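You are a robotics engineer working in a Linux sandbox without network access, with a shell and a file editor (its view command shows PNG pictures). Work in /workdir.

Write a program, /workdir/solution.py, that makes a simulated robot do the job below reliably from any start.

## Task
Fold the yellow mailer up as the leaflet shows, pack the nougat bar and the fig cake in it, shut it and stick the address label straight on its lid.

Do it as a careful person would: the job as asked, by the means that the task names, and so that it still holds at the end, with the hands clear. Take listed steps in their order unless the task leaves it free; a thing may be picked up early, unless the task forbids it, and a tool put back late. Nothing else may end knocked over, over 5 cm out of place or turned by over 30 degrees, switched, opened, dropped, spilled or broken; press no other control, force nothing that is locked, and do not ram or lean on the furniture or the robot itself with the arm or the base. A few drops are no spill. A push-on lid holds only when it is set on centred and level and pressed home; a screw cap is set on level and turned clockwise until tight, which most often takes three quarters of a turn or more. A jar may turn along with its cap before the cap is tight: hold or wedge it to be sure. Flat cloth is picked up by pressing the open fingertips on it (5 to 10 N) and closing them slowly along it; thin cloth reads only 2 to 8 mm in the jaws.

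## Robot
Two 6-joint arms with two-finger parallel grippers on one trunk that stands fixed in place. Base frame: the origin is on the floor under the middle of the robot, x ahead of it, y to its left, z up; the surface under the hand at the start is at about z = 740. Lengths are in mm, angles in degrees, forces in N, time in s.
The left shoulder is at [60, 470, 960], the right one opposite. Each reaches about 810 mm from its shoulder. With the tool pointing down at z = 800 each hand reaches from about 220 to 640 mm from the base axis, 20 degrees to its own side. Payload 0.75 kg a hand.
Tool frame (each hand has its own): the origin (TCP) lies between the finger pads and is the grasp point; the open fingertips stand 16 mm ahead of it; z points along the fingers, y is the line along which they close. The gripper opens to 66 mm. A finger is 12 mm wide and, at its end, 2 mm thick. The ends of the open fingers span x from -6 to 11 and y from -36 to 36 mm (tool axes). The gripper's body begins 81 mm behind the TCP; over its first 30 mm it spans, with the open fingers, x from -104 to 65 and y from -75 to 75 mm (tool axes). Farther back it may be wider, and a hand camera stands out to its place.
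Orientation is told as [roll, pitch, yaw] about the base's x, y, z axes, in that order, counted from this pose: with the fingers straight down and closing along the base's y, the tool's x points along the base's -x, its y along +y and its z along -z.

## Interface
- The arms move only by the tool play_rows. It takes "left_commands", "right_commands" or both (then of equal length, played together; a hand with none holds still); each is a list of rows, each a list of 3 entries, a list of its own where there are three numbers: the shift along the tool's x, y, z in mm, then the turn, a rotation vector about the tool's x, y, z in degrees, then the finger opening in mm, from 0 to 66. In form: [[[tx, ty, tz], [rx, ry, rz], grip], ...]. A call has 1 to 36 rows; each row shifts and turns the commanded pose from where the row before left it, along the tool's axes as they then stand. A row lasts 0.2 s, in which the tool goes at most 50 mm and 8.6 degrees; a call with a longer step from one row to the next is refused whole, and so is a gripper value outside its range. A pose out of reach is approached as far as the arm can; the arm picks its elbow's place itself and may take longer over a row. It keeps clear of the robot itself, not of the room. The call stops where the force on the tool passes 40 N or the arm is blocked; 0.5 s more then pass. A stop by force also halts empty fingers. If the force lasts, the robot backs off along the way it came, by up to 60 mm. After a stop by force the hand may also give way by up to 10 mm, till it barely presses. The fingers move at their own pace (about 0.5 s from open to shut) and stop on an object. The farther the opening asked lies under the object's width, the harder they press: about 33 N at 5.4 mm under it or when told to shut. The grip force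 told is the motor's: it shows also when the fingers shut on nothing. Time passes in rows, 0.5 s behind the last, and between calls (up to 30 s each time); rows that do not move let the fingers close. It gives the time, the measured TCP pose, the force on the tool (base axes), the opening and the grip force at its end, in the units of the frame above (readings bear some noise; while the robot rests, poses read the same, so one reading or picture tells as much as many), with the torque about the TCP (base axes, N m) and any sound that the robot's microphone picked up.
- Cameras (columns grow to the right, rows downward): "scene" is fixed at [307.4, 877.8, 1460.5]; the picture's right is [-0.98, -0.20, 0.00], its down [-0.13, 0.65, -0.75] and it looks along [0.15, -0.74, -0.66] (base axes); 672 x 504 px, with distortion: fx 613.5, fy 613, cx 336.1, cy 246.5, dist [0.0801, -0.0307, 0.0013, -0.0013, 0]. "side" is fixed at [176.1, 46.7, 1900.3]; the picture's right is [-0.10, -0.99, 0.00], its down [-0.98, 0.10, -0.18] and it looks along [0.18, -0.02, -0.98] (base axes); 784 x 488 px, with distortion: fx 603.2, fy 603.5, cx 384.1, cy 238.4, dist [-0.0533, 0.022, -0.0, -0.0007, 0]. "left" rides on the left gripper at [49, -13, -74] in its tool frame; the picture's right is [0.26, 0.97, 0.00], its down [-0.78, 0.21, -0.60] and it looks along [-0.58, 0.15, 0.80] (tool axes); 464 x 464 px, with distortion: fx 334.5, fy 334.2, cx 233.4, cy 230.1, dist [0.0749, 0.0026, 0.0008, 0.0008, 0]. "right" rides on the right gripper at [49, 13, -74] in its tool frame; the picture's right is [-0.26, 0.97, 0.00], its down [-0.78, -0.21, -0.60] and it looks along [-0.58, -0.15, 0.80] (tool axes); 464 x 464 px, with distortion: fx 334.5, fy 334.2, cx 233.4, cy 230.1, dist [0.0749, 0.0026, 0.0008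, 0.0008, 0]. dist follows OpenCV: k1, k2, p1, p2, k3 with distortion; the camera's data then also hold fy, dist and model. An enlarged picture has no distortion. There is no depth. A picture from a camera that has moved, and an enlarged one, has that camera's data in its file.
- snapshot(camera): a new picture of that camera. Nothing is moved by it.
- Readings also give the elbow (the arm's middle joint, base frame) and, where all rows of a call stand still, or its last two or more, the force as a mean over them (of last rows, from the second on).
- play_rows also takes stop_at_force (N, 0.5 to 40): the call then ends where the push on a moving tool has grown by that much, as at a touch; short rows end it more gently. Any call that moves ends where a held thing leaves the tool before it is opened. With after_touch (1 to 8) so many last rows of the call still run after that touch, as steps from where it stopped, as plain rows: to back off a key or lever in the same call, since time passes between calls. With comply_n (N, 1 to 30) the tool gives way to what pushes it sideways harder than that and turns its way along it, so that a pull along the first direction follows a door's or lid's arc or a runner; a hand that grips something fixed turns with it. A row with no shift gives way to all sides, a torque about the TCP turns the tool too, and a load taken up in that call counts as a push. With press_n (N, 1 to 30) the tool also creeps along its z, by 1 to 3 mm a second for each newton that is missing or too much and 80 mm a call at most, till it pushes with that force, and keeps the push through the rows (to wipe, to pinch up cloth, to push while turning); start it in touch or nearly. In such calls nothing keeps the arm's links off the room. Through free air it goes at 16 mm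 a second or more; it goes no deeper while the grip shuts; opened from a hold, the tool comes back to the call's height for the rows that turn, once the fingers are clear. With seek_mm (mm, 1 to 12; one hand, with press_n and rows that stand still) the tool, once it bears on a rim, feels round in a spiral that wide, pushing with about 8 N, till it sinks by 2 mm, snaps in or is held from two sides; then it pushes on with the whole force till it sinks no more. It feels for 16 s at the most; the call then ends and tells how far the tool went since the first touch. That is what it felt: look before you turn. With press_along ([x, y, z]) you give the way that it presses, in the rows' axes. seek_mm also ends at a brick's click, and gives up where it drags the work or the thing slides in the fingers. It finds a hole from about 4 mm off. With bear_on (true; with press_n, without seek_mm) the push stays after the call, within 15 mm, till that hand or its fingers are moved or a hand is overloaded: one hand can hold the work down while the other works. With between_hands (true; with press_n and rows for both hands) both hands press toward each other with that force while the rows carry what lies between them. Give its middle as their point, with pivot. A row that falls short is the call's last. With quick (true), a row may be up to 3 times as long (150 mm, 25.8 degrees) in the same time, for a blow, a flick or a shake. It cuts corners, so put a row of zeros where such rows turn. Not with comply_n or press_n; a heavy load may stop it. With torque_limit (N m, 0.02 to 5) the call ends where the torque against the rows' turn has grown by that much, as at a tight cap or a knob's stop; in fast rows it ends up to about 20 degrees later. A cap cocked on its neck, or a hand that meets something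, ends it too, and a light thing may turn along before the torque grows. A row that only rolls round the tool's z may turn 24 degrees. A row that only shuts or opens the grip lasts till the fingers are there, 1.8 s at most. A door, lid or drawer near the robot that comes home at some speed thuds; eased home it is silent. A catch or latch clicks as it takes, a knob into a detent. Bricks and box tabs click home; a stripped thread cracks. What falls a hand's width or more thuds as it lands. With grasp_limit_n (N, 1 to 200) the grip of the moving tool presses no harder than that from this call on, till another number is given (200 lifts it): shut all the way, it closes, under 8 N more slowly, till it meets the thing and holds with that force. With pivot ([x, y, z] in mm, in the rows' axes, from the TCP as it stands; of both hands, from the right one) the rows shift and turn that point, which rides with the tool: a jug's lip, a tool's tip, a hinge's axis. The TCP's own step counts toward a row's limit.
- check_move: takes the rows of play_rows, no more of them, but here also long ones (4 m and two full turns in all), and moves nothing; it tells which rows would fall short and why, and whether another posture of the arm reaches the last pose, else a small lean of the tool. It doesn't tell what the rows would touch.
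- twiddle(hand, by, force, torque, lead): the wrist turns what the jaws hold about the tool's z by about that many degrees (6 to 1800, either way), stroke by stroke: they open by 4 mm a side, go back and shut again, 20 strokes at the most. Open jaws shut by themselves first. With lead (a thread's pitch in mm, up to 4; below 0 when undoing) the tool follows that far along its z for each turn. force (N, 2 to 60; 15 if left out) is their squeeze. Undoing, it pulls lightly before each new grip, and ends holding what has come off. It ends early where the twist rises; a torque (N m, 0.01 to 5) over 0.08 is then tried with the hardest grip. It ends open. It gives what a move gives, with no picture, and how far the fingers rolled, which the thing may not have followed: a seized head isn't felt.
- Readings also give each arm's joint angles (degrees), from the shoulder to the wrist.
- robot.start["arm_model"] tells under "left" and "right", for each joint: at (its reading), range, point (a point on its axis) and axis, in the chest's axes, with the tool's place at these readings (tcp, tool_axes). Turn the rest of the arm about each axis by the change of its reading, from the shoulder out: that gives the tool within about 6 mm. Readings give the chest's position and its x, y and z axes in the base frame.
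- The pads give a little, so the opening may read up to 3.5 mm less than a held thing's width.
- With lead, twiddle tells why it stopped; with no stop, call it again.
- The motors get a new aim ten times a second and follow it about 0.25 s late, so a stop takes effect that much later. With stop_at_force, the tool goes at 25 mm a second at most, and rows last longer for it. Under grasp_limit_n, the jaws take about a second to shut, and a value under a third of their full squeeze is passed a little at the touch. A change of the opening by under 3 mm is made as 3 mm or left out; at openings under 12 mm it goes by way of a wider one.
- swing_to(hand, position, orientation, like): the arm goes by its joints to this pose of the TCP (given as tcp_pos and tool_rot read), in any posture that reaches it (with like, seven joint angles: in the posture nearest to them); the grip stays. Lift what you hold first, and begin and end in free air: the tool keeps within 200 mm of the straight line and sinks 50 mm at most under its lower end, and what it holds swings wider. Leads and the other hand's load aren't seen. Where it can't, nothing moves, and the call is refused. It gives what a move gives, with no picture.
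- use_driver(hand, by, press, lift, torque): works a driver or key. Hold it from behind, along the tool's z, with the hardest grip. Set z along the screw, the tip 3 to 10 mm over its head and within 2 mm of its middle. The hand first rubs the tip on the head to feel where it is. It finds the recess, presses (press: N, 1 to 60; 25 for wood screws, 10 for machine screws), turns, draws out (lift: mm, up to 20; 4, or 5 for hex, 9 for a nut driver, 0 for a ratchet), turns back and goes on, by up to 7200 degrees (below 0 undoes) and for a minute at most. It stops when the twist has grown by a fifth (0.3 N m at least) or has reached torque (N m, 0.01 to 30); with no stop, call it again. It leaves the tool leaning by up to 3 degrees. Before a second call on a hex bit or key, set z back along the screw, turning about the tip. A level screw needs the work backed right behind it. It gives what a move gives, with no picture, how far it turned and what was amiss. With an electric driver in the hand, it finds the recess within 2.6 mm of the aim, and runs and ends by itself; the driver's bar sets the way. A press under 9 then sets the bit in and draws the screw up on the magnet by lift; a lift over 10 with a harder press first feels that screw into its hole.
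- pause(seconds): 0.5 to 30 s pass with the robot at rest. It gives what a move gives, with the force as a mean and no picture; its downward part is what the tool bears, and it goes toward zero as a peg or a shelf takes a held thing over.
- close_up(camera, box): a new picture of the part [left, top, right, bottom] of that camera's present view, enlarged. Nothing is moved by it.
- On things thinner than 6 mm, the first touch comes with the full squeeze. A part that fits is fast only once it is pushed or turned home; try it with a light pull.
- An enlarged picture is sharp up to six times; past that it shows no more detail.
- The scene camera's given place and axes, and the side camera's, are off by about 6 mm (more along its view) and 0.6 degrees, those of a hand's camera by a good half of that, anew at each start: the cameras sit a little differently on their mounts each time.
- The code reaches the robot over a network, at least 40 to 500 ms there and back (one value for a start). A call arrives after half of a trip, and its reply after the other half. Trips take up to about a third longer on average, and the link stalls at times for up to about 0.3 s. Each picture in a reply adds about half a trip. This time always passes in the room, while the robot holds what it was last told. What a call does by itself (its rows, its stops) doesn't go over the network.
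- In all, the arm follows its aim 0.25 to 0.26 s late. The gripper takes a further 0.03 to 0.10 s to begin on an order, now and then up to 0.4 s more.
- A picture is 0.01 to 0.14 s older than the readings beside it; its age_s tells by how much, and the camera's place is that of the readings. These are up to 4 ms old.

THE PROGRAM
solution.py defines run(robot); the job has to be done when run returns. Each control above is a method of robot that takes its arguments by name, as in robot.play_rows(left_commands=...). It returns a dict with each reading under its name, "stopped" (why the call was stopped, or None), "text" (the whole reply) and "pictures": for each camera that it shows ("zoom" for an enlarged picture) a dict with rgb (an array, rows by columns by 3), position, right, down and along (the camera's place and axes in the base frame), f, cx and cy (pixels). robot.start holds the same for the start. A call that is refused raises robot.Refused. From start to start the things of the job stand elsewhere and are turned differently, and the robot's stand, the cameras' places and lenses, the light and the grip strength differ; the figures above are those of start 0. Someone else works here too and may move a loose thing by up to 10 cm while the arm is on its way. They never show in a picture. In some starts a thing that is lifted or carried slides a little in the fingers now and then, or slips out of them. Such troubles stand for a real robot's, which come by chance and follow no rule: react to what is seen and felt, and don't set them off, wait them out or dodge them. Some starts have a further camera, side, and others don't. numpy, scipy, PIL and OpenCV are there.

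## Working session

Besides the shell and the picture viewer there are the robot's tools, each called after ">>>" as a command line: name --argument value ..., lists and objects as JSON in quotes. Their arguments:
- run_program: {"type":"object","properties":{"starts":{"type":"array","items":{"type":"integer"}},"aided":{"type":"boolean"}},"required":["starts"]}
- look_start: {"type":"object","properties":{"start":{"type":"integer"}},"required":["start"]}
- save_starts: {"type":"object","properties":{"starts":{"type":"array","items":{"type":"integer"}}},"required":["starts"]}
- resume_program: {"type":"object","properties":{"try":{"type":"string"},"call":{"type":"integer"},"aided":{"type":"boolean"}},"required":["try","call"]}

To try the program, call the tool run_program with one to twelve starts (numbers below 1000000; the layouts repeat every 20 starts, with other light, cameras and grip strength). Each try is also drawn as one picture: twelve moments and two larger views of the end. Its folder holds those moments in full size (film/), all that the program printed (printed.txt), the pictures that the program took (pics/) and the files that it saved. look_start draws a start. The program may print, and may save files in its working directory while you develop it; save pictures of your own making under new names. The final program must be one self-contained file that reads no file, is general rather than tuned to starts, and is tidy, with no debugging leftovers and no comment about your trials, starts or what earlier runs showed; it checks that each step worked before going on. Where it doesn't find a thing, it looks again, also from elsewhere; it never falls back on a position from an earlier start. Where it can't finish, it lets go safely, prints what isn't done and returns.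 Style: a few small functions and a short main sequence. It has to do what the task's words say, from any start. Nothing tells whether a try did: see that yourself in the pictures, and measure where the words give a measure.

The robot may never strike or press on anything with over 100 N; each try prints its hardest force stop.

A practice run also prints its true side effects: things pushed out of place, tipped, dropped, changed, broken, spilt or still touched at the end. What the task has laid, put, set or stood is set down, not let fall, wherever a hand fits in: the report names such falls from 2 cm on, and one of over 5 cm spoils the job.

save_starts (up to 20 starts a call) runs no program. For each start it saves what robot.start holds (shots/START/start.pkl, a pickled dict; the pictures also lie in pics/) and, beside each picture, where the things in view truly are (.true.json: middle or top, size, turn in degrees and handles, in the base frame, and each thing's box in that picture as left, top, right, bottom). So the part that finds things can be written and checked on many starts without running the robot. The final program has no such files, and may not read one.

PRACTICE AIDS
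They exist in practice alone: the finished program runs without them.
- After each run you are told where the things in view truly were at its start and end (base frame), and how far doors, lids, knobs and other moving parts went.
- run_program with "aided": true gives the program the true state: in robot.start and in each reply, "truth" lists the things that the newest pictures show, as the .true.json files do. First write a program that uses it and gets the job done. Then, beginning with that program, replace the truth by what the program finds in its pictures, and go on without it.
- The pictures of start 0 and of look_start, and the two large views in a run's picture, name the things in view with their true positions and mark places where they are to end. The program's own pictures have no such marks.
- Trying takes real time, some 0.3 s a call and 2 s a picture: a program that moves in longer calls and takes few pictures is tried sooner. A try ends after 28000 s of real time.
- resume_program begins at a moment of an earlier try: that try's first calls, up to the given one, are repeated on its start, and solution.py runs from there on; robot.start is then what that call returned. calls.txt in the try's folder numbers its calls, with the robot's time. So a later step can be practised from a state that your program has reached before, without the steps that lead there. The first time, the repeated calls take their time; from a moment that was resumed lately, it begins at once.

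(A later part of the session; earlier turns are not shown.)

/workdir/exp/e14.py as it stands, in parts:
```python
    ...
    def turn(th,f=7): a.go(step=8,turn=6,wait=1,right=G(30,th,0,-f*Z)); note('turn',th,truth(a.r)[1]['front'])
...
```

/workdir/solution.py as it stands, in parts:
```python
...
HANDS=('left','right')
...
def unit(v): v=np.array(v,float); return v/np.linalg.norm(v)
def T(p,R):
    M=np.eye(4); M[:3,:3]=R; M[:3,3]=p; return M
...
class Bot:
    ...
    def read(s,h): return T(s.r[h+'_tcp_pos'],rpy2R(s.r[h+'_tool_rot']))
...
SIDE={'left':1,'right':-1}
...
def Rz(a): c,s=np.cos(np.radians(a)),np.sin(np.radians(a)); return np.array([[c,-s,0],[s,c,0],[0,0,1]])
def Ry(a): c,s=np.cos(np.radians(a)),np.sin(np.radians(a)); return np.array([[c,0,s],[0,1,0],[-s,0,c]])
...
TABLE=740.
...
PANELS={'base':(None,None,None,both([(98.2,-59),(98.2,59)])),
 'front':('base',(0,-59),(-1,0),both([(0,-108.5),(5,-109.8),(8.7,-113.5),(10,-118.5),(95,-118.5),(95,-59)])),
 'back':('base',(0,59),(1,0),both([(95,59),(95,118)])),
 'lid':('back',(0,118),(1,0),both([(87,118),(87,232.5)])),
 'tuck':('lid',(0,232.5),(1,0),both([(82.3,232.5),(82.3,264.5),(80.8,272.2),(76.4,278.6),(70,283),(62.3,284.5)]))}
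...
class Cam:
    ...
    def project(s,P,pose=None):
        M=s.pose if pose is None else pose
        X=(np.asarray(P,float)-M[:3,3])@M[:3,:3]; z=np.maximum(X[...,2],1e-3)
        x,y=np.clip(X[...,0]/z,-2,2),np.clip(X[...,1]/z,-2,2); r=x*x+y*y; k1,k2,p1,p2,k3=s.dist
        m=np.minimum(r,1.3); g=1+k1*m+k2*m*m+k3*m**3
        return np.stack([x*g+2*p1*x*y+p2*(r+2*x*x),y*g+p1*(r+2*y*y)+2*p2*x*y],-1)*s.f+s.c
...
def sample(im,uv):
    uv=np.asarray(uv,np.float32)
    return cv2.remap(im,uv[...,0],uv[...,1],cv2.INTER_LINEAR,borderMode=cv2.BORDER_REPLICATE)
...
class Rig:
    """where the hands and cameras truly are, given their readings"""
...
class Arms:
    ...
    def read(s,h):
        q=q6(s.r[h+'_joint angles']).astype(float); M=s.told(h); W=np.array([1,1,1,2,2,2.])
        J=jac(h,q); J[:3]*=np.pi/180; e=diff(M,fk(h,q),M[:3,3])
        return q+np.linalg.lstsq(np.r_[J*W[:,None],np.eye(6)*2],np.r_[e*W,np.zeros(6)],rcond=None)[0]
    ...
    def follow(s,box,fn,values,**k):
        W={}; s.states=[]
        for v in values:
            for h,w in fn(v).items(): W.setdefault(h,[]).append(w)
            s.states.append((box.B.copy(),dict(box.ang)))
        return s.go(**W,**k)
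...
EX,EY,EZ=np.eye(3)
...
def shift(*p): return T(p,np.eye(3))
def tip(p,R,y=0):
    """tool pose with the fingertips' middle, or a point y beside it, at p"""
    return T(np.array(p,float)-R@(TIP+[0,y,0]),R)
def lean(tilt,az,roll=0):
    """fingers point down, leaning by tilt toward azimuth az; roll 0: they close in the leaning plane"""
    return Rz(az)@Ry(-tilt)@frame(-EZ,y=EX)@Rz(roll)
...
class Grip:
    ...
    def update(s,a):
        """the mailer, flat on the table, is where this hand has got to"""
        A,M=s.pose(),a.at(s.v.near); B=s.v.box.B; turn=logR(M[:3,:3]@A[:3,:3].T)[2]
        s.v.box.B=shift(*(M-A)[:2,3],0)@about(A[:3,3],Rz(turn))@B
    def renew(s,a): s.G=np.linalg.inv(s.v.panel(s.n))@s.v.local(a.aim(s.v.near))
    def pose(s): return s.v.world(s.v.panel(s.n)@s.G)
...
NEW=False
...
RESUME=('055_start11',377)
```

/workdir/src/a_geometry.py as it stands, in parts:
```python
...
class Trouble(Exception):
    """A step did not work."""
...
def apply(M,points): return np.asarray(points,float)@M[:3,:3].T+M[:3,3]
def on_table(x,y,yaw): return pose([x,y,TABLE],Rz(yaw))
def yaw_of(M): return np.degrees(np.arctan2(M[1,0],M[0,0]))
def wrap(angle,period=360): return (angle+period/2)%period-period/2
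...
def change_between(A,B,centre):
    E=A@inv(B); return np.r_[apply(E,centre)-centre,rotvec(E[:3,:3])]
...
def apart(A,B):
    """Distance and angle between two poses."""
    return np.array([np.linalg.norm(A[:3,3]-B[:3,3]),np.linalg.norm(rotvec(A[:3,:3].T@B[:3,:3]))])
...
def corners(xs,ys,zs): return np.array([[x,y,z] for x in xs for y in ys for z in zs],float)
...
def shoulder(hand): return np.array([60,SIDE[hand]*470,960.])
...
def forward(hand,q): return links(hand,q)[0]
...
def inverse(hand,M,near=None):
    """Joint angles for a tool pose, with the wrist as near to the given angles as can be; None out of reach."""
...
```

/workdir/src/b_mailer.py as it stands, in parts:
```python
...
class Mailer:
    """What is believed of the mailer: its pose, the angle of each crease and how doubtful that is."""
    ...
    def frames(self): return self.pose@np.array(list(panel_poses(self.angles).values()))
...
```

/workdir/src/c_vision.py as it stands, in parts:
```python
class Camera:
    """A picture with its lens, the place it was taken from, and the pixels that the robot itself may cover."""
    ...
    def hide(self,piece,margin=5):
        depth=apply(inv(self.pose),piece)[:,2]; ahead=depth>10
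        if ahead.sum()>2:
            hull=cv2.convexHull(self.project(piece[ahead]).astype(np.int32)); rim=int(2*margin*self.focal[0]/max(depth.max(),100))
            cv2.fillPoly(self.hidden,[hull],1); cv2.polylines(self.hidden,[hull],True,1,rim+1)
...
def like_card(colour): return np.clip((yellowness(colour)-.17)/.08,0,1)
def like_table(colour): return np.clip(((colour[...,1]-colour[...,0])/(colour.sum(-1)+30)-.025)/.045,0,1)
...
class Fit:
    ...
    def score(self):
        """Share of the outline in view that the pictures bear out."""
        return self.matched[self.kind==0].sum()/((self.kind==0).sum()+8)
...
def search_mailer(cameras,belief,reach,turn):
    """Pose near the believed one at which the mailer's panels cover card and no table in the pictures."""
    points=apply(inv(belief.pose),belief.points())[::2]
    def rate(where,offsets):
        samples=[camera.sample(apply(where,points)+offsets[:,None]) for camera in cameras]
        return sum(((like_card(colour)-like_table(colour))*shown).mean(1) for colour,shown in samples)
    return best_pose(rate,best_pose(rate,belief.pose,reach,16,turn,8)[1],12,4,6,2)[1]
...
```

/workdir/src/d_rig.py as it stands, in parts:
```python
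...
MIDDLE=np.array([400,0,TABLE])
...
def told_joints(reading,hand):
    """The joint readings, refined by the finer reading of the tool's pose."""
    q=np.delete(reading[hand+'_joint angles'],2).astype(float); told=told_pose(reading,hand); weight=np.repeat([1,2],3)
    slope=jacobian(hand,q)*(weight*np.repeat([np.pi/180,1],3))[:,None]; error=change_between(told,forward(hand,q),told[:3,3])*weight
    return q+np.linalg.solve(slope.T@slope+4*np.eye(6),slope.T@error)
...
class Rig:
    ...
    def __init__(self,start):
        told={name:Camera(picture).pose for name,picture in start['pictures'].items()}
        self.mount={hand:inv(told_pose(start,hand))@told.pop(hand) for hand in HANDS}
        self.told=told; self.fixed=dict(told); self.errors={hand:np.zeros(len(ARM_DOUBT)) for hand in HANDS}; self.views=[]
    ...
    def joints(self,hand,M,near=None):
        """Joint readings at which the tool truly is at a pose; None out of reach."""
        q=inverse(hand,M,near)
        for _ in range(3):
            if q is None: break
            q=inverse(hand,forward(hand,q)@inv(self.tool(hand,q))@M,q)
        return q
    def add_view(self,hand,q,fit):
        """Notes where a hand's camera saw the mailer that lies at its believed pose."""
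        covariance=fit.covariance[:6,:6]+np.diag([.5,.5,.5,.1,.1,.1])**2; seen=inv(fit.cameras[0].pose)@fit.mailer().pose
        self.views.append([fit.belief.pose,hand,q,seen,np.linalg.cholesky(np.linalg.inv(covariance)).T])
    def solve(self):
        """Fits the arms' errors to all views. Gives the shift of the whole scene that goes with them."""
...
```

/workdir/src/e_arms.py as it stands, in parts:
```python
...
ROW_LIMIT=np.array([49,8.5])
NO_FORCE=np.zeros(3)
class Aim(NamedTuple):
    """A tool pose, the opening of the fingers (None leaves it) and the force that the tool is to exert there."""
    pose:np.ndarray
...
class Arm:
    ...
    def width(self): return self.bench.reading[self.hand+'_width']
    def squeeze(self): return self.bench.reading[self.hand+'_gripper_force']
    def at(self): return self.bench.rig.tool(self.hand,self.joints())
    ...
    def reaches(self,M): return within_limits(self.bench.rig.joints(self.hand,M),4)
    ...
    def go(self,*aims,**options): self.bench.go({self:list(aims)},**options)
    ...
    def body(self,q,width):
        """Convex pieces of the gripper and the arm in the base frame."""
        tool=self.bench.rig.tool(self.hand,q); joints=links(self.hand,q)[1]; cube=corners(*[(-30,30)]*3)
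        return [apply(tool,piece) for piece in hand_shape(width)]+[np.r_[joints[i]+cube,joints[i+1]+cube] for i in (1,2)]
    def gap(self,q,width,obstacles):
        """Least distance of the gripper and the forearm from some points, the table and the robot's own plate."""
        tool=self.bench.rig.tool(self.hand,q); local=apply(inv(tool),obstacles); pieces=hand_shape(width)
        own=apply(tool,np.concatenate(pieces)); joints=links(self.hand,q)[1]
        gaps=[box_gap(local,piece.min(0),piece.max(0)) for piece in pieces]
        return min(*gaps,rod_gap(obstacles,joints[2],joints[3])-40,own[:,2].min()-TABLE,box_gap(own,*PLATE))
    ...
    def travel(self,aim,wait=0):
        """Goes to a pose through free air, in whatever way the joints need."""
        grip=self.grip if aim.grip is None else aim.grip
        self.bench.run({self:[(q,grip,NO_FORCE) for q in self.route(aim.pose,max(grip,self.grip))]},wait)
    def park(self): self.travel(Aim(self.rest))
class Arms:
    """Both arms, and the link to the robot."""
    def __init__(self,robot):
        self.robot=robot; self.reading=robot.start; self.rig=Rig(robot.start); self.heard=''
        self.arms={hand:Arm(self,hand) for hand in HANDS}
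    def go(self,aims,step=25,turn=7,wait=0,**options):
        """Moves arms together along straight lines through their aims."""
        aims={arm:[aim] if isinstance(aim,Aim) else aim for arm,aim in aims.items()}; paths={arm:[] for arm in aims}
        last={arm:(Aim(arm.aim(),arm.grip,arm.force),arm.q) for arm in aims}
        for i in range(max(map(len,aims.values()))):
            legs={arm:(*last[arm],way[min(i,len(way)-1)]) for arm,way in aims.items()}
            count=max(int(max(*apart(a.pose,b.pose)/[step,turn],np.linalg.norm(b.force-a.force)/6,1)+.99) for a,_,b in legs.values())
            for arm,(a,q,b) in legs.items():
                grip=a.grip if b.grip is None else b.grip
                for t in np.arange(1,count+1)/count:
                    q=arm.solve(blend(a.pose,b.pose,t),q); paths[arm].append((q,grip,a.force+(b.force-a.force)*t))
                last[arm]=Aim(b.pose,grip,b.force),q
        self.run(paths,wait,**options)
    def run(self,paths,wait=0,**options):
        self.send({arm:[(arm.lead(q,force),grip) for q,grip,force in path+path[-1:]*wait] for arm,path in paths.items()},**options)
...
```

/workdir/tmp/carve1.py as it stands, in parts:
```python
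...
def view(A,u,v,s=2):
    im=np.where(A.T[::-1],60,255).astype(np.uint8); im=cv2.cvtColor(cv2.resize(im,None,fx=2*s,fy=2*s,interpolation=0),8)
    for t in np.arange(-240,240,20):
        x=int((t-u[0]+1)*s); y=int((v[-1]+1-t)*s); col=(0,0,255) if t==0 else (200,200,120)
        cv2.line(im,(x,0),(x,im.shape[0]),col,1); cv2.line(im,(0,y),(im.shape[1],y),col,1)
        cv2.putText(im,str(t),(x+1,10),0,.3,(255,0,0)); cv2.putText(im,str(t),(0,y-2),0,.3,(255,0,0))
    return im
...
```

```bash
cd /workdir && python3 - <<'E'
s=open('src/e_arms.py').read()
s=s.replace("NO_FORCE=np.zeros(3)\n","NO_FORCE=np.zeros(3)\nPLATE=np.array([[-200,-700,815],[172,700,845]])\n")
s=s.replace('''    def park(self): self.travel(Aim(self.rest))
''','''    def park(self):
        if apart(self.aim(),self.rest)[0]>20: self.travel(Aim(self.rest))
    def mirrored(self,R):
        """For the right hand, the mirror image of an orientation meant for the left one."""
        flip=np.diag([1,SIDE[self.hand],1]); return flip@R@flip
    def view_pose(self,target,R,distance):
        """Free tool pose with the given orientation from which the camera looks at a target, or past it; else None."""
        camera=pose([0,0,0],R)@self.bench.rig.mount[self.hand]; obstacles=self.bench.obstacles(self)
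        position=np.clip(target-camera[:3,2]*distance-camera[:3,3],[230,-600,830],[560,600,1100])
        for share in np.arange(0,.8,.1):
            M=pose(position+share*([340,200*SIDE[self.hand],900]-position),R)
            if self.reaches(M) and self.gap(self.solve(M),66,obstacles)>35: return M
    def view_poses(self,target,distance,tilt):
        """Free poses for looking at a target from several sides, the best aimed first."""
        outward=np.degrees(np.arctan2(*(target-shoulder(self.hand))[1::-1])); mount=self.bench.rig.mount[self.hand]
        poses=[self.view_pose(target,lean(tilt,outward+turn,-90),distance) for turn in (0,50,-50,100,-100)]
        miss=lambda M:np.linalg.norm(apply(inv(M@mount),target)-distance*EZ)//30
        return sorted([M for M in poses if M is not None],key=miss)
''')
open('src/e_arms.py','w').write(s)
E
cat > src/f_bench.py <<'E'
CELL=10
MAP_X,MAP_Y,MAP_Z=np.arange(220,800,CELL),np.arange(-480,680,CELL),TABLE+np.arange(2,280,20)
VOXELS=corners(MAP_X,MAP_Y,MAP_Z).reshape(len(MAP_X),len(MAP_Y),len(MAP_Z),3)
BLANK_MIDDLE=np.array([0,50,0])
WORK_SPACE=corners(np.arange(250,620,40),np.arange(-200,260,40),[TABLE,TABLE+100])
CALIBRATION_VIEWS=((0,-58,-60,380),(10,-58,10,340),(35,-58,35,300),(35,-108,-20,300),(-15,-58,-100,300),(40,-3,-160,300),(15,-58,170,340),(30,-58,120,260))
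class Bench(Arms):
    """The arms with what they know of the table: the mailer, and the space that was seen to be empty."""
    def __init__(self,robot):
        super().__init__(robot); self.mailer=None; self.empty=np.zeros(VOXELS.shape[:3],bool)
        self.lens={name:Camera(picture) for name,picture in robot.start['pictures'].items()}
        for arm in self.arms.values(): arm.rest=self.rest_pose(arm)
    def rest_pose(self,arm):
        """A pose beside the work from which the hand's camera sees it and the arm hides the least from the fixed ones."""
        def hidden(M):
            cameras=[Camera(self.robot.start['pictures'][name]) for name in self.rig.fixed]
            for camera in cameras:
                for piece in arm.body(arm.solve(M),66): camera.hide(piece)
            return -sum(camera.sample(WORK_SPACE)[1].mean() for camera in cameras)-abs(M[1,3])/4000
        places=[np.array([x,y*SIDE[arm.hand],1000]) for x in (250,330,450) for y in (310,420)]
        return min([pose(place,lean(10,np.degrees(np.arctan2(*(MIDDLE-place)[1::-1])),-90)) for place in places],key=hidden)
    def picture(self,name,points=None):
        """A new picture of a hand's camera, or a fixed camera's close-up of some points."""
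        if name in HANDS:
            camera=Camera(self.robot.snapshot(camera=name)['pictures'][name]); camera.play=2.
            camera.joints=inverse(name,camera.pose@inv(self.rig.mount[name]),self.arms[name].joints())
            camera.pose=self.rig.camera(name,camera.joints)
        else:
            pixels=self.lens[name].project(points,self.rig.fixed[name]); size=self.lens[name].size
            box=np.r_[np.clip(pixels.min(0)-20,0,size-60),np.clip(pixels.max(0)+20,60,size)]
            camera=Camera(self.robot.close_up(camera=name,box=box.tolist())['pictures']['zoom']); camera.pose=self.rig.fixed[name]
        for hand,arm in self.arms.items():
            for piece in arm.body(arm.joints(),arm.width())[:6 if hand==name else None]: camera.hide(piece,3 if hand==name else 6)
        camera.name=name
        return camera
    def pictures(self,points):
        """New pictures of some points by all cameras that have them in view."""
        def sees(hand):
            return self.lens[hand].sample(points,self.rig.camera(hand,self.arms[hand].joints()))[1].mean()>.25
        return [self.picture(name,points) for name in [*self.rig.fixed,*filter(sees,HANDS)]]
    def carve(self,camera):
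        """Notes as empty the space through which a picture shows the table or the flat blank."""
        colour,shown=camera.sample(VOXELS); eye=camera.pose[:3,3]
        foot=eye+(VOXELS-eye)*((eye[2]-TABLE)/np.maximum(eye[2]-VOXELS[...,2:],1))
        on_blank=np.linalg.norm(foot-apply(self.mailer.pose,BLANK_MIDDLE),axis=-1)<260
        self.empty|=shown&(like_table(colour)+like_card(colour)*on_blank>.6)
    def heights(self):
        """How many levels of the map may be filled over each place."""
        return ndimage.grey_opening(np.cumprod(~self.empty,axis=2).sum(2),2)
    def obstacles(self,arm):
        """Points on all that an arm has to keep clear of."""
        other=self.arms[HANDS[arm.hand=='left']]; pieces=other.body(other.q,other.grip)
        points=[piece+(piece[::-1]-piece)*share for piece in pieces for share in (0,.15,.3,.45)]
        if self.mailer is not None:
            levels=self.heights(); rows,columns=np.nonzero(levels); points+=[self.mailer.points(),(VOXELS[rows,columns,levels[rows,columns]-1]+10*EZ)[::2]]
        return np.concatenate(points)
    def fit(self,cameras,doubt):
        """Fits the mailer to some pictures, and searches round its believed place if they don't bear it out there."""
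        mailer=self.mailer; doubt=np.r_[doubt,list(mailer.doubt.values())]; fit=Fit(cameras,mailer,doubt)
        if fit.score()<.7:
            fit=max(fit,Fit(cameras,Mailer(search_mailer(cameras,mailer,128,40),mailer.angles),doubt),key=Fit.score)
        return fit
    def look(self,tag='',aloft=False,by=None):
        """Updates the belief about the mailer. With by, it is placed as that arm's own camera has it."""
        doubt=(10,10,10,3,3,4) if aloft else (8,8,1 if by else .5,.4,.4,3); cameras=self.pictures(self.mailer.points())
        for camera in cameras:
            if by: camera.play=.2 if camera.name==by.hand else 3.
        fit=self.fit(cameras,doubt)
        for arm in self.arms.values():
            if fit.score()<.5 and arm.idle():
                for M in arm.view_poses(self.mailer.points().mean(0),380,0)[:1]:
                    arm.travel(Aim(M),wait=1); fit=self.fit(self.pictures(self.mailer.points()),doubt); arm.park()
        checked(self,fit,tag)
        if fit.score()<.4: raise Trouble('the mailer is not where it should be')
        seen=fit.mailer(); self.mailer.pose=seen.pose; self.mailer.angles=seen.angles
        if not aloft: self.mailer.pose=pose(seen.pose[:3,3] if by else [*seen.pose[:2,3],TABLE],Rz(yaw_of(seen.pose)))
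        for name,spread in zip(NAMES[1:],fit.spread[6:]): self.mailer.doubt[name]=max(spread,min(self.mailer.doubt[name],4))
        for arm in self.arms.values():
            if arm.hold: arm.hold.renew()
    def find_blank(self):
        """Finds the flat blank, and by it where the fixed cameras truly are."""
        cameras=[self.picture(name,VOXELS[:45,15:90,0].reshape(-1,3)-[100,0,0]) for name in self.rig.fixed]
        places=corners(np.arange(100,700,8),np.arange(-350,450,8),[TABLE])
        card=places[sum(like_card(colour)*shown for colour,shown in (camera.sample(places) for camera in cameras))>.5]
        if len(card)<300: raise Trouble('there is no flat mailer in view')
        guess=Mailer(pose(np.median(card,axis=0),np.eye(3))); self.mailer=Mailer(search_mailer(cameras,guess,128,180))
        doubt=np.r_[15,15,12,.7,.7,3,list(self.mailer.doubt.values())]
        for name in self.rig.fixed:
            camera=self.picture(name,self.mailer.points()); fit=Fit([camera],self.mailer,doubt)
            note('fixed',name,round(fit.score(),2),fit.change[:6],fit.spread[:6])
            if fit.score()>.4: self.rig.fixed[name]=camera.pose=self.mailer.pose@inv(fit.mailer().pose)@camera.pose
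        for name in self.rig.fixed: self.carve(self.picture(name,VOXELS[::5,::5,0].reshape(-1,3)))
    def calibrate(self,arm):
        """Shows the flat blank to a hand's camera from many postures, to learn how the arm's readings err."""
        used=0
        for tilt,azimuth,roll,distance in CALIBRATION_VIEWS:
            M=arm.view_pose(apply(self.mailer.pose,BLANK_MIDDLE),arm.mirrored(lean(tilt,azimuth,roll)),distance)
            if M is None: continue
            arm.travel(Aim(M,66),wait=1); camera=self.picture(arm.hand); camera.play=.01
            doubt=np.r_[np.repeat([15,4] if used<3 else [8,2],3),list(self.mailer.doubt.values())]
            guess=Mailer(search_mailer([camera],self.mailer,64,16)); fit=Fit([camera],guess,doubt)
            if used>2 and apart(fit.mailer().pose,self.mailer.pose)[0]>10 or fit.score()<.6:
                self.look('moved?'); fit=Fit([camera],Mailer(search_mailer([camera],self.mailer,64,16)),doubt)
            note('view',arm.hand,round(fit.score(),2),len(fit.matched),change_between(fit.mailer().pose,self.mailer.pose,self.mailer.pose[:3,3]),arm.q.round())
            if fit.score()>.6:
                self.rig.add_view(arm.hand,camera.joints,fit,self.mailer.pose); used+=1
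                if used in (1,3,5): self.mailer.pose=self.rig.solve()@self.mailer.pose
                camera.pose=self.mailer.pose@inv(fit.mailer().pose)@camera.pose; self.carve(camera)
        if used<4: raise Trouble(f'the {arm.hand} camera does not make out the mailer')
        self.mailer.pose=self.rig.solve()@self.mailer.pose; arm.park()
E
python3 - <<'E'
s=open('/workdir/src/d_rig.py').read()
s=s.replace('''def add_view(self,hand,q,fit):
        """Notes where a hand's camera saw the mailer that lies at its believed pose."""''','''def add_view(self,hand,q,fit,where):
        """Notes how a hand's camera saw the mailer while it lay at a known pose."""''').replace("[fit.belief.pose,hand","[where,hand")
open('/workdir/src/d_rig.py','w').write(s)
s=open('/workdir/src/e_arms.py').read()
s=s.replace('''    def park(self):
        if apart(self.aim(),self.rest)[0]>20: self.travel(Aim(self.rest))''','''    def idle(self): return apart(self.aim(),self.rest)[0]<40
    def park(self):
        if not self.idle(): self.travel(Aim(self.rest))''')
open('/workdir/src/e_arms.py','w').write(s)
E
cat > src/g_place.py <<'E'
STAGE=np.array([475,30,-90])
PLACES=np.arange(275,520,10),np.arange(-120,200,10),np.arange(-180,180,10)
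def blank_pose(place):
    """Pose of the flat blank whose middle lies at x, y and a turn."""
    return on_table(*place)@shift(*-BLANK_MIDDLE)
def blank_place(mailer): return np.r_[apply(mailer.pose,BLANK_MIDDLE)[:2],yaw_of(mailer.pose)]
def crowding(bench):
    """For each of the places, how hard the flat blank would crowd the other things there."""
    free=bench.heights()==0; free[:3]=True
    room=CELL*(ndimage.distance_transform_edt(free)-ndimage.distance_transform_edt(~free))
    rim=MARK_PLACE[MARK_BEYOND<0][::3]-BLANK_MIDDLE; middles=corners(*PLACES[:2],[0])-[MAP_X[0],MAP_Y[0],0]; costs=[]
    for yaw in PLACES[2]:
        cells=(middles[:,None]+rim@Rz(yaw).T)[...,:2].transpose(2,0,1)/CELL
        costs.append((np.maximum(25-ndimage.map_coordinates(room,cells,order=1,mode='nearest'),0)**2).sum(1)/25)
    return np.array(costs).T.reshape([len(axis) for axis in PLACES])
def plan_drag(bench):
    """Places that lead the blank through free room to where its front wall can be raised."""
    cost=crowding(bench); grid=corners(*PLACES).reshape(*cost.shape,3); steps=corners(*[(-1,0,1)]*3).astype(int)
    goal=np.unravel_index((cost+(((grid-STAGE)/[3.5,8,3])**2).sum(-1)).argmin(),cost.shape); lengths=np.linalg.norm(steps,axis=1)
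    left=np.full(cost.shape,1e6)
    for _ in range(80):
        left[goal]=0; left=ndimage.grey_erosion(left,structure=-lengths.reshape(3,3,3),mode='wrap')+cost/20+.01; left[[0,-1]]=left[:,[0,-1]]=1e6
    left[goal]=0; here=blank_place(bench.mailer); offset=grid-here; offset[...,2]=wrap(offset[...,2])
    cell=np.unravel_index((np.linalg.norm(offset,axis=-1)+left/1e3).argmin(),cost.shape); path=[here]
    while cell!=goal and len(path)<100:
        near=(cell+steps)%cost.shape; cell=tuple(near[(left[tuple(near.T)]+lengths+1e3*(lengths==0)).argmin()])
        path.append(np.r_[grid[cell][:2],path[-1][2]+wrap(grid[cell][2]-path[-1][2])])
    return np.array(path)
def drag(bench,path):
    """Leads the flat blank along some places with a fingertip of each hand."""
    path=ndimage.uniform_filter1d(np.r_[path[:1],path,path[-1:]],3,axis=0,mode='nearest'); turn=path[-1,2]-path[0,2]
    def aims(place,height,force=0):
        across=Rz(place[2]-path[0,2]-turn/2)@EY*80; toward_robot=np.interp(place[0],[280,380],[20,0])
        return {arm:Aim(tip([*place[:2],TABLE+height]+across*SIDE[hand],Ry(toward_robot)@arm.mirrored(lean(20,-90))),0,-force*EZ) for hand,arm in bench.arms.items()}
    for arm,aim in aims(path[0],45).items(): arm.travel(aim)
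    before=bench.mailer.pose; bench.look('over',)
    if apart(before,bench.mailer.pose)[0]<12:
        bench.go(aims(path[0],12)); bench.go(aims(path[0],3),step=5); bench.go(aims(path[0],3,7))
        bench.follow(lambda place:aims(place,3,7),path,step=4,wait=1); tr(bench,'dragged')
        bench.go(aims(path[-1],3)); bench.go(aims(path[-1],45)); bench.mailer.pose=blank_pose(path[-1]); bench.look('dragged')
def place_blank(bench):
    for _ in range(12):
        path=plan_drag(bench); way=np.abs(path-path[0]); note('plan',path[0],path[-1],len(path))
        if (way[-1]<[11,16,7]).all(): return
        drag(bench,path[np.cumprod((way<[130,130,42]).all(1))>0])
    raise Trouble('the flat mailer does not follow the fingers')
E
python3 - <<'E'
s=open('/workdir/src/e_arms.py').read()
s=s.replace('''    def run(self,paths,wait=0,**options):''','''    def follow(self,aims_at,values,step=40,**options):
        """Moves arms through the aims that a function gives for each of some values."""
        aims=[aims_at(value) for value in values]
        self.go({arm:[entry[arm] for entry in aims] for arm in aims[0]},step,**options)
    def run(self,paths,wait=0,**options):''')
open('/workdir/src/e_arms.py','w').write(s)
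E
cat > src/z_main.py <<'E'
def survey(bench):
    for arm in bench.arms.values(): arm.park()
    bench.find_blank()
def steps(bench):
    left,right=bench.arms.values()
    return [('survey',survey,bench),('calibrate left',bench.calibrate,left),('calibrate right',bench.calibrate,right),('place',place_blank,bench)]
E
mkdir -p dev2 && cat > dev2/harness.py <<'E'
import pickle,time,traceback,os
np.set_printoptions(precision=1,suppress=True,linewidth=200)
NOTES=open('notes.txt','w'); LOOKS=[]; TRUTH={}; CALLS=[0]
def note(*a,only=True):
    if only: print(*a,file=NOTES,flush=True)
LONG={'wall top':'top','inner wall':'inner','outer wall':'outer','lid wing':'wing','front wall':'front','back wall':'back','tuck flap':'tuck'}
def short(n): return {'back ear':'be','front ear':'fe','outer':'ou','top':'to','inner':'in','wing':'wi'}[n.split(' ',1)[1]]+n[0].upper() if ' ' in n else n
class Tape:
    def __init__(s,robot,start): s.robot=robot; s.Refused=robot.Refused; s.start=start
    def __getattr__(s,name):
        def call(**k):
            r=getattr(s.robot,name)(**k); CALLS[0]+=1
            if name=='play_rows': TRUTH.clear()
            for x in r.get('truth') or []:
                n=x['name']
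                if 'now' in x:
                    n=n[14:]
                    for a,b in LONG.items(): n=n.replace(a,b)
                    if name!='play_rows' or 1: TRUTH[n]=x['now']
                else: TRUTH[n]=x
            return r
        return call
def true_angles(): return ' '.join('%s=%.0f'%(short(n),TRUTH[n]) for n in NAMES[1:] if n in TRUTH and abs(TRUTH[n])>1.5 and not n.endswith(MUTE[0]))
MUTE=[()]
def tr(b,tag='',*more):
    o=[]
    for h,a in b.arms.items():
        if not a.idle(): o.append('%s e%s w%.1f g%.0f'%(h[0].upper(),(a.at()[:3,3]-a.aim()[:3,3]).round().astype(int),a.width(),a.squeeze()))
    note(' .',tag,'#%d'%CALLS[0],true_angles(),*o,b.reading.get('heard',''),*more)
def checked(b,fit,tag):
    m=fit.mailer(); t=TRUTH.get('yellow mailer'); p=m.pose
    e='' if not t else 'e%s'%np.r_[p[:2,3]-t['centre'][:2],wrap(yaw_of(p)-t['yaw'])].round().astype(int)
    angs=' '.join('%s=%.0f%s'%(short(n),m.angles[n],('(%.0f)'%TRUTH[n] if n in TRUTH and abs(TRUTH[n]-m.angles[n])>3 else '')+'?'*int(sp>3)) for n,sp in zip(NAMES[1:],fit.spread[6:]) if (abs(m.angles[n])>4 or abs(TRUTH.get(n,0))>4) and not n.endswith(MUTE[0]))
    note('look',tag,'#%d'%CALLS[0],''.join(c.name[:2] for c in fit.cameras),'%.2f'%fit.score(),np.r_[p[:3,3]-[0,0,TABLE],yaw_of(p)].round().astype(int),e,angs)
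    LOOKS.append(dict(tag=tag,call=CALLS[0],truth=dict(TRUTH),belief=(fit.belief.pose,dict(fit.belief.angles)),doubt=fit.doubt[:22],seen=(m.pose,m.angles),
        cams=[{**c.__dict__,'rgb':cv2.imencode('.jpg',c.rgb.astype(np.uint8),[cv2.IMWRITE_JPEG_QUALITY,95])[1],'hidden':cv2.imencode('.png',c.hidden)[1]} for c in fit.cameras]))
KINDS=('Bench','Arm','Rig','Mailer','Camera','Hold','End')
class Saver(pickle.Pickler):
    def persistent_id(s,o):
        if isinstance(o,Tape): return 'robot'
        if isinstance(o,type) and o.__name__ in KINDS: return o.__name__
def load(path,tape):
    u=type('Loader',(pickle.Unpickler,),{'persistent_load':lambda s,i:tape if i=='robot' else globals()[i]})(open(path,'rb')); return u.load()
def save(b,name):
    with open('at_%s.pkl'%name.replace(' ','_'),'wb') as f: Saver(f).dump((b,CALLS[0],b.robot.start))
def mark(b,name): save(b,name); note('==',name,'#%d'%CALLS[0],'t',b.reading['time'],'wall %.0f'%(time.time()-T0))
T0=time.time()
def run(robot):
    tape=Tape(robot,robot.start); first=None
    if RESUME: b,CALLS[0],tape.start=load('/workdir/runs/%s/at_%s.pkl'%(RESUME[0],RESUME[1].replace(' ','_')),tape); first=RESUME[1]
    else:
        if NOSIDE: tape.start={**robot.start,'pictures':{k:v for k,v in robot.start['pictures'].items() if k!='side'}}
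        b=Bench(tape)
    try:
        todo=steps(b); names=[s[0] for s in todo]
        for name,step,*arguments in todo[names.index(first) if first else 0:]:
            mark(b,name)
            if name==UNTIL: break
            step(*arguments)
        else: mark(b,'end')
    except Trouble as e: note('TROUBLE',e,'#%d'%CALLS[0]); print('TROUBLE',name,e)
    except Exception: note(traceback.format_exc()); print(traceback.format_exc()[-600:])
    finally: pickle.dump(LOOKS,open('looks.pkl','wb'))
E
cat > mk.sh <<'E'
#!/bin/bash
# usage: [UNTIL=step] [NOSIDE=1] mk.sh [RUN STEP]
cd /workdir; cat src/*.py dev2/harness.py > solution.py
if [ -n "$1" ]; then d=$(basename $(ls -d runs/$1* | head -1)); echo "RESUME=('$d','$2')" >> solution.py; echo $d $(grep "^== $2 #" runs/$d/notes.txt); else echo "RESUME=None" >> solution.py; fi
echo "UNTIL='$UNTIL'; NOSIDE=${NOSIDE:-0}" >> solution.py
python3 -m py_compile solution.py
E
chmod +x mk.sh; ./mk.sh
```

```text
(no output)
```

```bash
cd /workdir && cat > dev2/fake.py <<'E'
"""kinematic stand-in: python3 dev2/fake.py START  (runs /workdir/solution.py in tmp/fake)"""
import sys,os,json,glob,pickle
os.makedirs('/workdir/tmp/fake',exist_ok=True); os.chdir('/workdir/tmp/fake')
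exec(open('/workdir/solution.py').read()); RESUME=None
def things_of(s):
    T={}
    for f in sorted(glob.glob(f'/workdir/shots/{s}/pics/*.true.json')):
        for t in json.load(open(f))['things']: T[t['name']]=t
    return T
class Fake:
    class Refused(Exception): pass
    def __init__(s,n):
        s.start=pickle.load(open(f'/workdir/shots/{n}/start.pkl','rb')); T=things_of(n); s.t=0; s.bench=None
        for p in s.start['pictures'].values(): p.pop('dist',None)
        s.rig=Rig(s.start); s.q={h:told_joints(s.start,h) for h in HANDS}; s.w={h:66 for h in HANDS}
        m=T['yellow mailer']; s.mailer=Mailer(on_table(*m['centre'][:2],m['yaw'])); s.first=None
        at=lambda t,z:pose([*t['centre'][:2],z],Rz(t['yaw'])); L=at(T['address label'],815.5)
        s.blocks={'nougat bar':(at(T['nougat bar'],757),(135,45,17),(225,215,190)),'fig cake':(at(T['fig cake'],758),(100,50,18),(110,30,90)),
            'feeder':(L@shift(0,57,-.5),(120,118,75),(55,57,62)),'leaflet':(on_table(750,330,0)@shift(0,0,100),(220,480,100),(200,200,190)),'label':(L,(76,50,.1),(235,235,235))}
    def reading(s):
        r={'stopped':None,'text':'','time':round(s.t,1)}
        for h in HANDS:
            M=forward(h,s.q[h]); r.update({h+'_tcp_pos':M[:3,3],h+'_tool_rot':Rotation.from_matrix(M[:3,:3]@np.diag([-1,1,-1])).as_euler('xyz',degrees=True),
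                h+'_joint angles':np.insert(s.q[h],2,0),h+'_width':FAKE_WIDTH(s,h),h+'_gripper_force':6.,h+'_force':[0,0,0]})
        return r
    def play_rows(s,**k):
        for h in HANDS:
            rows=k.get(h+'_commands') or []; assert len(rows)<=36; M=forward(h,s.q[h])
            for t,r,g in rows:
                assert np.linalg.norm(t)<=50 and np.linalg.norm(r)<=8.6 and 0<=g<=66,(t,r,g)
                M=M@pose(t,rot(r)); s.q[h]=inverse(h,M,s.q[h]); s.w[h]=g
        s.t+=.5+.2*len(k.get('left_commands') or k['right_commands']); return s.reading()
    def draw(s,p):
        c=Camera(p); im=np.full(p['rgb'].shape,(55,105,100),np.uint8); faces=[]; b=s.bench
        if b.mailer is not None and len(b.rig.views)>7 and MOVED[0]: s.mailer=Mailer(b.mailer.pose,b.mailer.angles)
        for F,n in zip(s.mailer.frames(),NAMES):
            for z in (0,CARD): faces.append((apply(F,np.c_[PANELS[n][3],np.full(len(PANELS[n][3]),z)]),np.array([225,180,30])*(.6+.4*abs(F[:3,2]@unit([.3,.2,.9]))),0))
        for i,(M,size,col) in enumerate(s.blocks.values()):
            faces.append((apply(M,corners((-size[0]/2,size[0]/2),(-size[1]/2,size[1]/2),(0,-size[2]))),col,1+i))
        for V,col,k in sorted(faces,key=lambda f:(f[2]>0)*-1e4+(f[2]==5)*5e3-np.linalg.norm(f[0].mean(0)-c.pose[:3,3])+(f[2]==5)*2e4):
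            if apply(inv(c.pose),V)[:,2].min()<20: continue
            uv=np.round(c.project(V)*16).astype(np.int32); cv2.fillPoly(im,[cv2.convexHull(uv) if k else uv],[float(x) for x in col],cv2.LINE_AA,4)
        return {**p,'rgb':im}
    def snapshot(s,camera):
        M=forward(camera,s.q[camera])@s.rig.mount[camera]
        return {'pictures':{camera:s.draw({**s.start['pictures'][camera],'position':M[:3,3],'right':M[:3,0],'down':M[:3,1],'along':M[:3,2]})}}
    def close_up(s,camera,box):
        p=s.start['pictures'][camera]; H,W=p['rgb'].shape[:2]; assert 0<=box[0]<box[2]<=W and 0<=box[1]<box[3]<=H,box
        k=672/max(box[2]-box[0],box[3]-box[1]); rgb=np.zeros((int(k*(box[3]-box[1])),int(k*(box[2]-box[0])),3))
        return {'pictures':{'zoom':s.draw({**p,'rgb':rgb,'f':p['f']*k,'fy':p['f']*k,'cx':(p['cx']-box[0])*k,'cy':(p['cy']-box[1])*k})}}
MOVED=[False]
def FAKE_WIDTH(s,h): return max(s.w[h],2.)
if __name__=='__main__':
    robot=Fake(int(sys.argv[1])); LAG_RISING*=0; LAG_FALLING*=0; STIFFNESS*=1e3
    _steps=steps
    def steps(b): robot.bench=b; return _steps(b)
    _mark=mark
    def mark(b,name): _mark(b,name); MOVED[0]|=name=='place'
    run(robot)
E
python3 dev2/fake.py 1; cat tmp/fake/notes.txt | cut -c1-200
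```

```text
== survey #0 t 0.0 wall 0
fixed scene 0.93 [-6.8  4.7  8.8 -0.3  0.  -1.1] [1.3 1.5 1.9 0.1 0.2 0.1]
fixed side 0.97 [-2.9 -0.6  3.5 -0.2 -0.1 -1. ] [1.  1.  1.3 0.2 0.3 0.1]
== calibrate left #8 t 7.0 wall 2
view left 0.92 322 [-2.1 -0.9  1.1 -0.4 -0.1 -1.2] [ 41.  23.  75.   0.  82. -47.]
solve 1 2.8 [-0.1  0.1 -0.9] [ 0.2  0.2 -0.2 -0.3  0.1  0.5] [-0. -0.  0.  0.  0. -0.]
view left 0.89 237 [-1.1 -1.5 -0.4  0.3  0.1  0.3] [  34.   46.   44.    4.   81. -124.]
view left 0.88 267 [-2.4 -1.7 -0.   0.1  0.4  0.1] [  32.   33.   80.   24.   38. -166.]
solve 3 2.4 [-3.7  5.5 -0.2] [-0.2  0.1 -0.2 -0.   0.5 -0.4] [ 0. -0.  0. -0.  0. -0.]
view left 0.93 196 [ 0.2  0.3 -0.6  0.1 -0.4  0. ] [ 54.  61.  15.  -1. 118.   6.]
view left 0.82 227 [ 1.3  0.4  0.8  0.6 -0.1  0.5] [ 75.  56.  46. -40.  69. 154.]
solve 5 3.8 [-1.5 -0.3  0. ] [ 0.1 -0.  -0.1  0.   0.2  0. ] [-0. -0.  0.  0. -0. -0.]
view left 0.94 224 [ 0.3 -0.2 -0.4  0.1 -0.1 -0. ] [ 62.  44.  45.  -1.  76. 104.]
view left 0.91 183 [ 0.5  0.6 -0.4 -0.1  0.2 -0. ] [ 51.  42.  59.   4.  48. 142.]
solve 7 4.5 [0.4 0.2 0. ] [ 0.  -0.  -0.1 -0.   0.2 -0. ] [-0. -0. -0.  0.  0. -0.]
== calibrate right #23 t 37.4 wall 5
view right 0.95 320 [ 2.7 -5.8  1.3  0.3 -0.2  0.2] [ 40.  21.  78.   0.  81. -48.]
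solve 8 4.9 [-0.  -0.1  0. ] [ 0.  -0.  -0.1  0.   0.2 -0. ] [ 0.6  0.2 -0.2 -0.   0.1  0.8]
view right 0.93 217 [-1.2  2.5 -0.4  0.   0.5 -0.1] [  33.   54.   27.    4.   89. -125.]
view right 0.9 272 [-2.3  2.5 -0.   0.2  0.7  0.1] [  31.   31.   82.   25.   37. -168.]
solve 10 5.6 [ 0.5 -1.4  0. ] [ 0.1 -0.  -0.1  0.   0.2 -0. ] [ 0.2  0.2 -0.3  0.   0.2  0.2]
view right 0.83 194 [ 0.3 -0.3  0.5 -0.2  0.1  0.2] [  24.   61.   39.   36.   78. -161.]
view right 0.92 204 [-0.2 -0.4 -0.7  0.2 -0.4 -0. ] [ 53.  53.  32.  -1. 110.   5.]
solve 12 6.5 [ 0.4 -0.5  0. ] [ 0.  -0.  -0.1  0.   0.2 -0. ] [ 0.   0.1 -0.1 -0.1  0.2 -0.1]
view right 0.77 274 [ 0.4  0.7  1.2 -0.2  0.  -0. ] [ 75.  64.  30. -39.  75. 149.]
view right 0.83 258 [ 0.9  0.5  0.1 -0.3 -0.3 -0.1] [ 62.  49.  36.  -1.  81. 104.]
view right 0.92 188 [ 0.8  0.2  0.  -0.   0.1  0.1] [ 51.  40.  64.   5.  46. 140.]
solve 15 8.1 [-0.1  0.4 -0. ] [ 0.  -0.  -0.1  0.   0.2 -0. ] [ 0.1 -0.  -0.2  0.   0.2 -0. ]
== place #40 t 70.3 wall 11
plan [461.8  -3.7  88.9] [475.  10. 270.] 19
look over #46 scsileri 0.96 [510  -2   0  89]  
 . dragged #50  L e[0 0 0] w2.0 g6 R e[0 0 0] w2.0 g6 
look dragged #56 scsileri 0.97 [481  45   0 130]  
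plan [443.1  12.8 130. ] [475.  10. 270.] 15
look over #62 scsileri 0.96 [479  48   0 130]  
 . dragged #66  L e[0 0 0] w2.0 g6 R e[0 0 0] w2.0 g6 
look dragged #72 scsileri 0.97 [441  72   0 170]  
plan [432.6  23.  169.9] [475.  10. 270.] 11
look over #78 scsileri 0.96 [439  75   0 170]  
 . dragged #82  L e[0 0 0] w2.0 g6 R e[0 0 0] w2.0 g6 
look dragged #88 scsileri 0.95 [ 408   66    0 -150]  
plan [ 433.    23.  -150.1] [475.  10. -90.] 7
look over #94 scsileri 0.94 [ 406   70    0 -150]  
 . dragged #98  L e[0 0 0] w2.0 g6 R e[0 0 0] w2.0 g6 
look dragged #104 scsileri 0.96 [ 406   30    0 -110]  
plan [ 452.7   12.9 -110. ] [475.  10. -90.] 3
look over #110 scsileri 0.97 [ 403   33    0 -110]  
 . dragged #114  L e[0 0 0] w2.0 g6 R e[0 0 0] w2.0 g6 
look dragged #120 scsileri 0.97 [423  13   0 -90]  
plan [472.6  13.3 -90.1] [472.6  13.3 -90.1] 1
== end #120 t 137.7 wall 21
```

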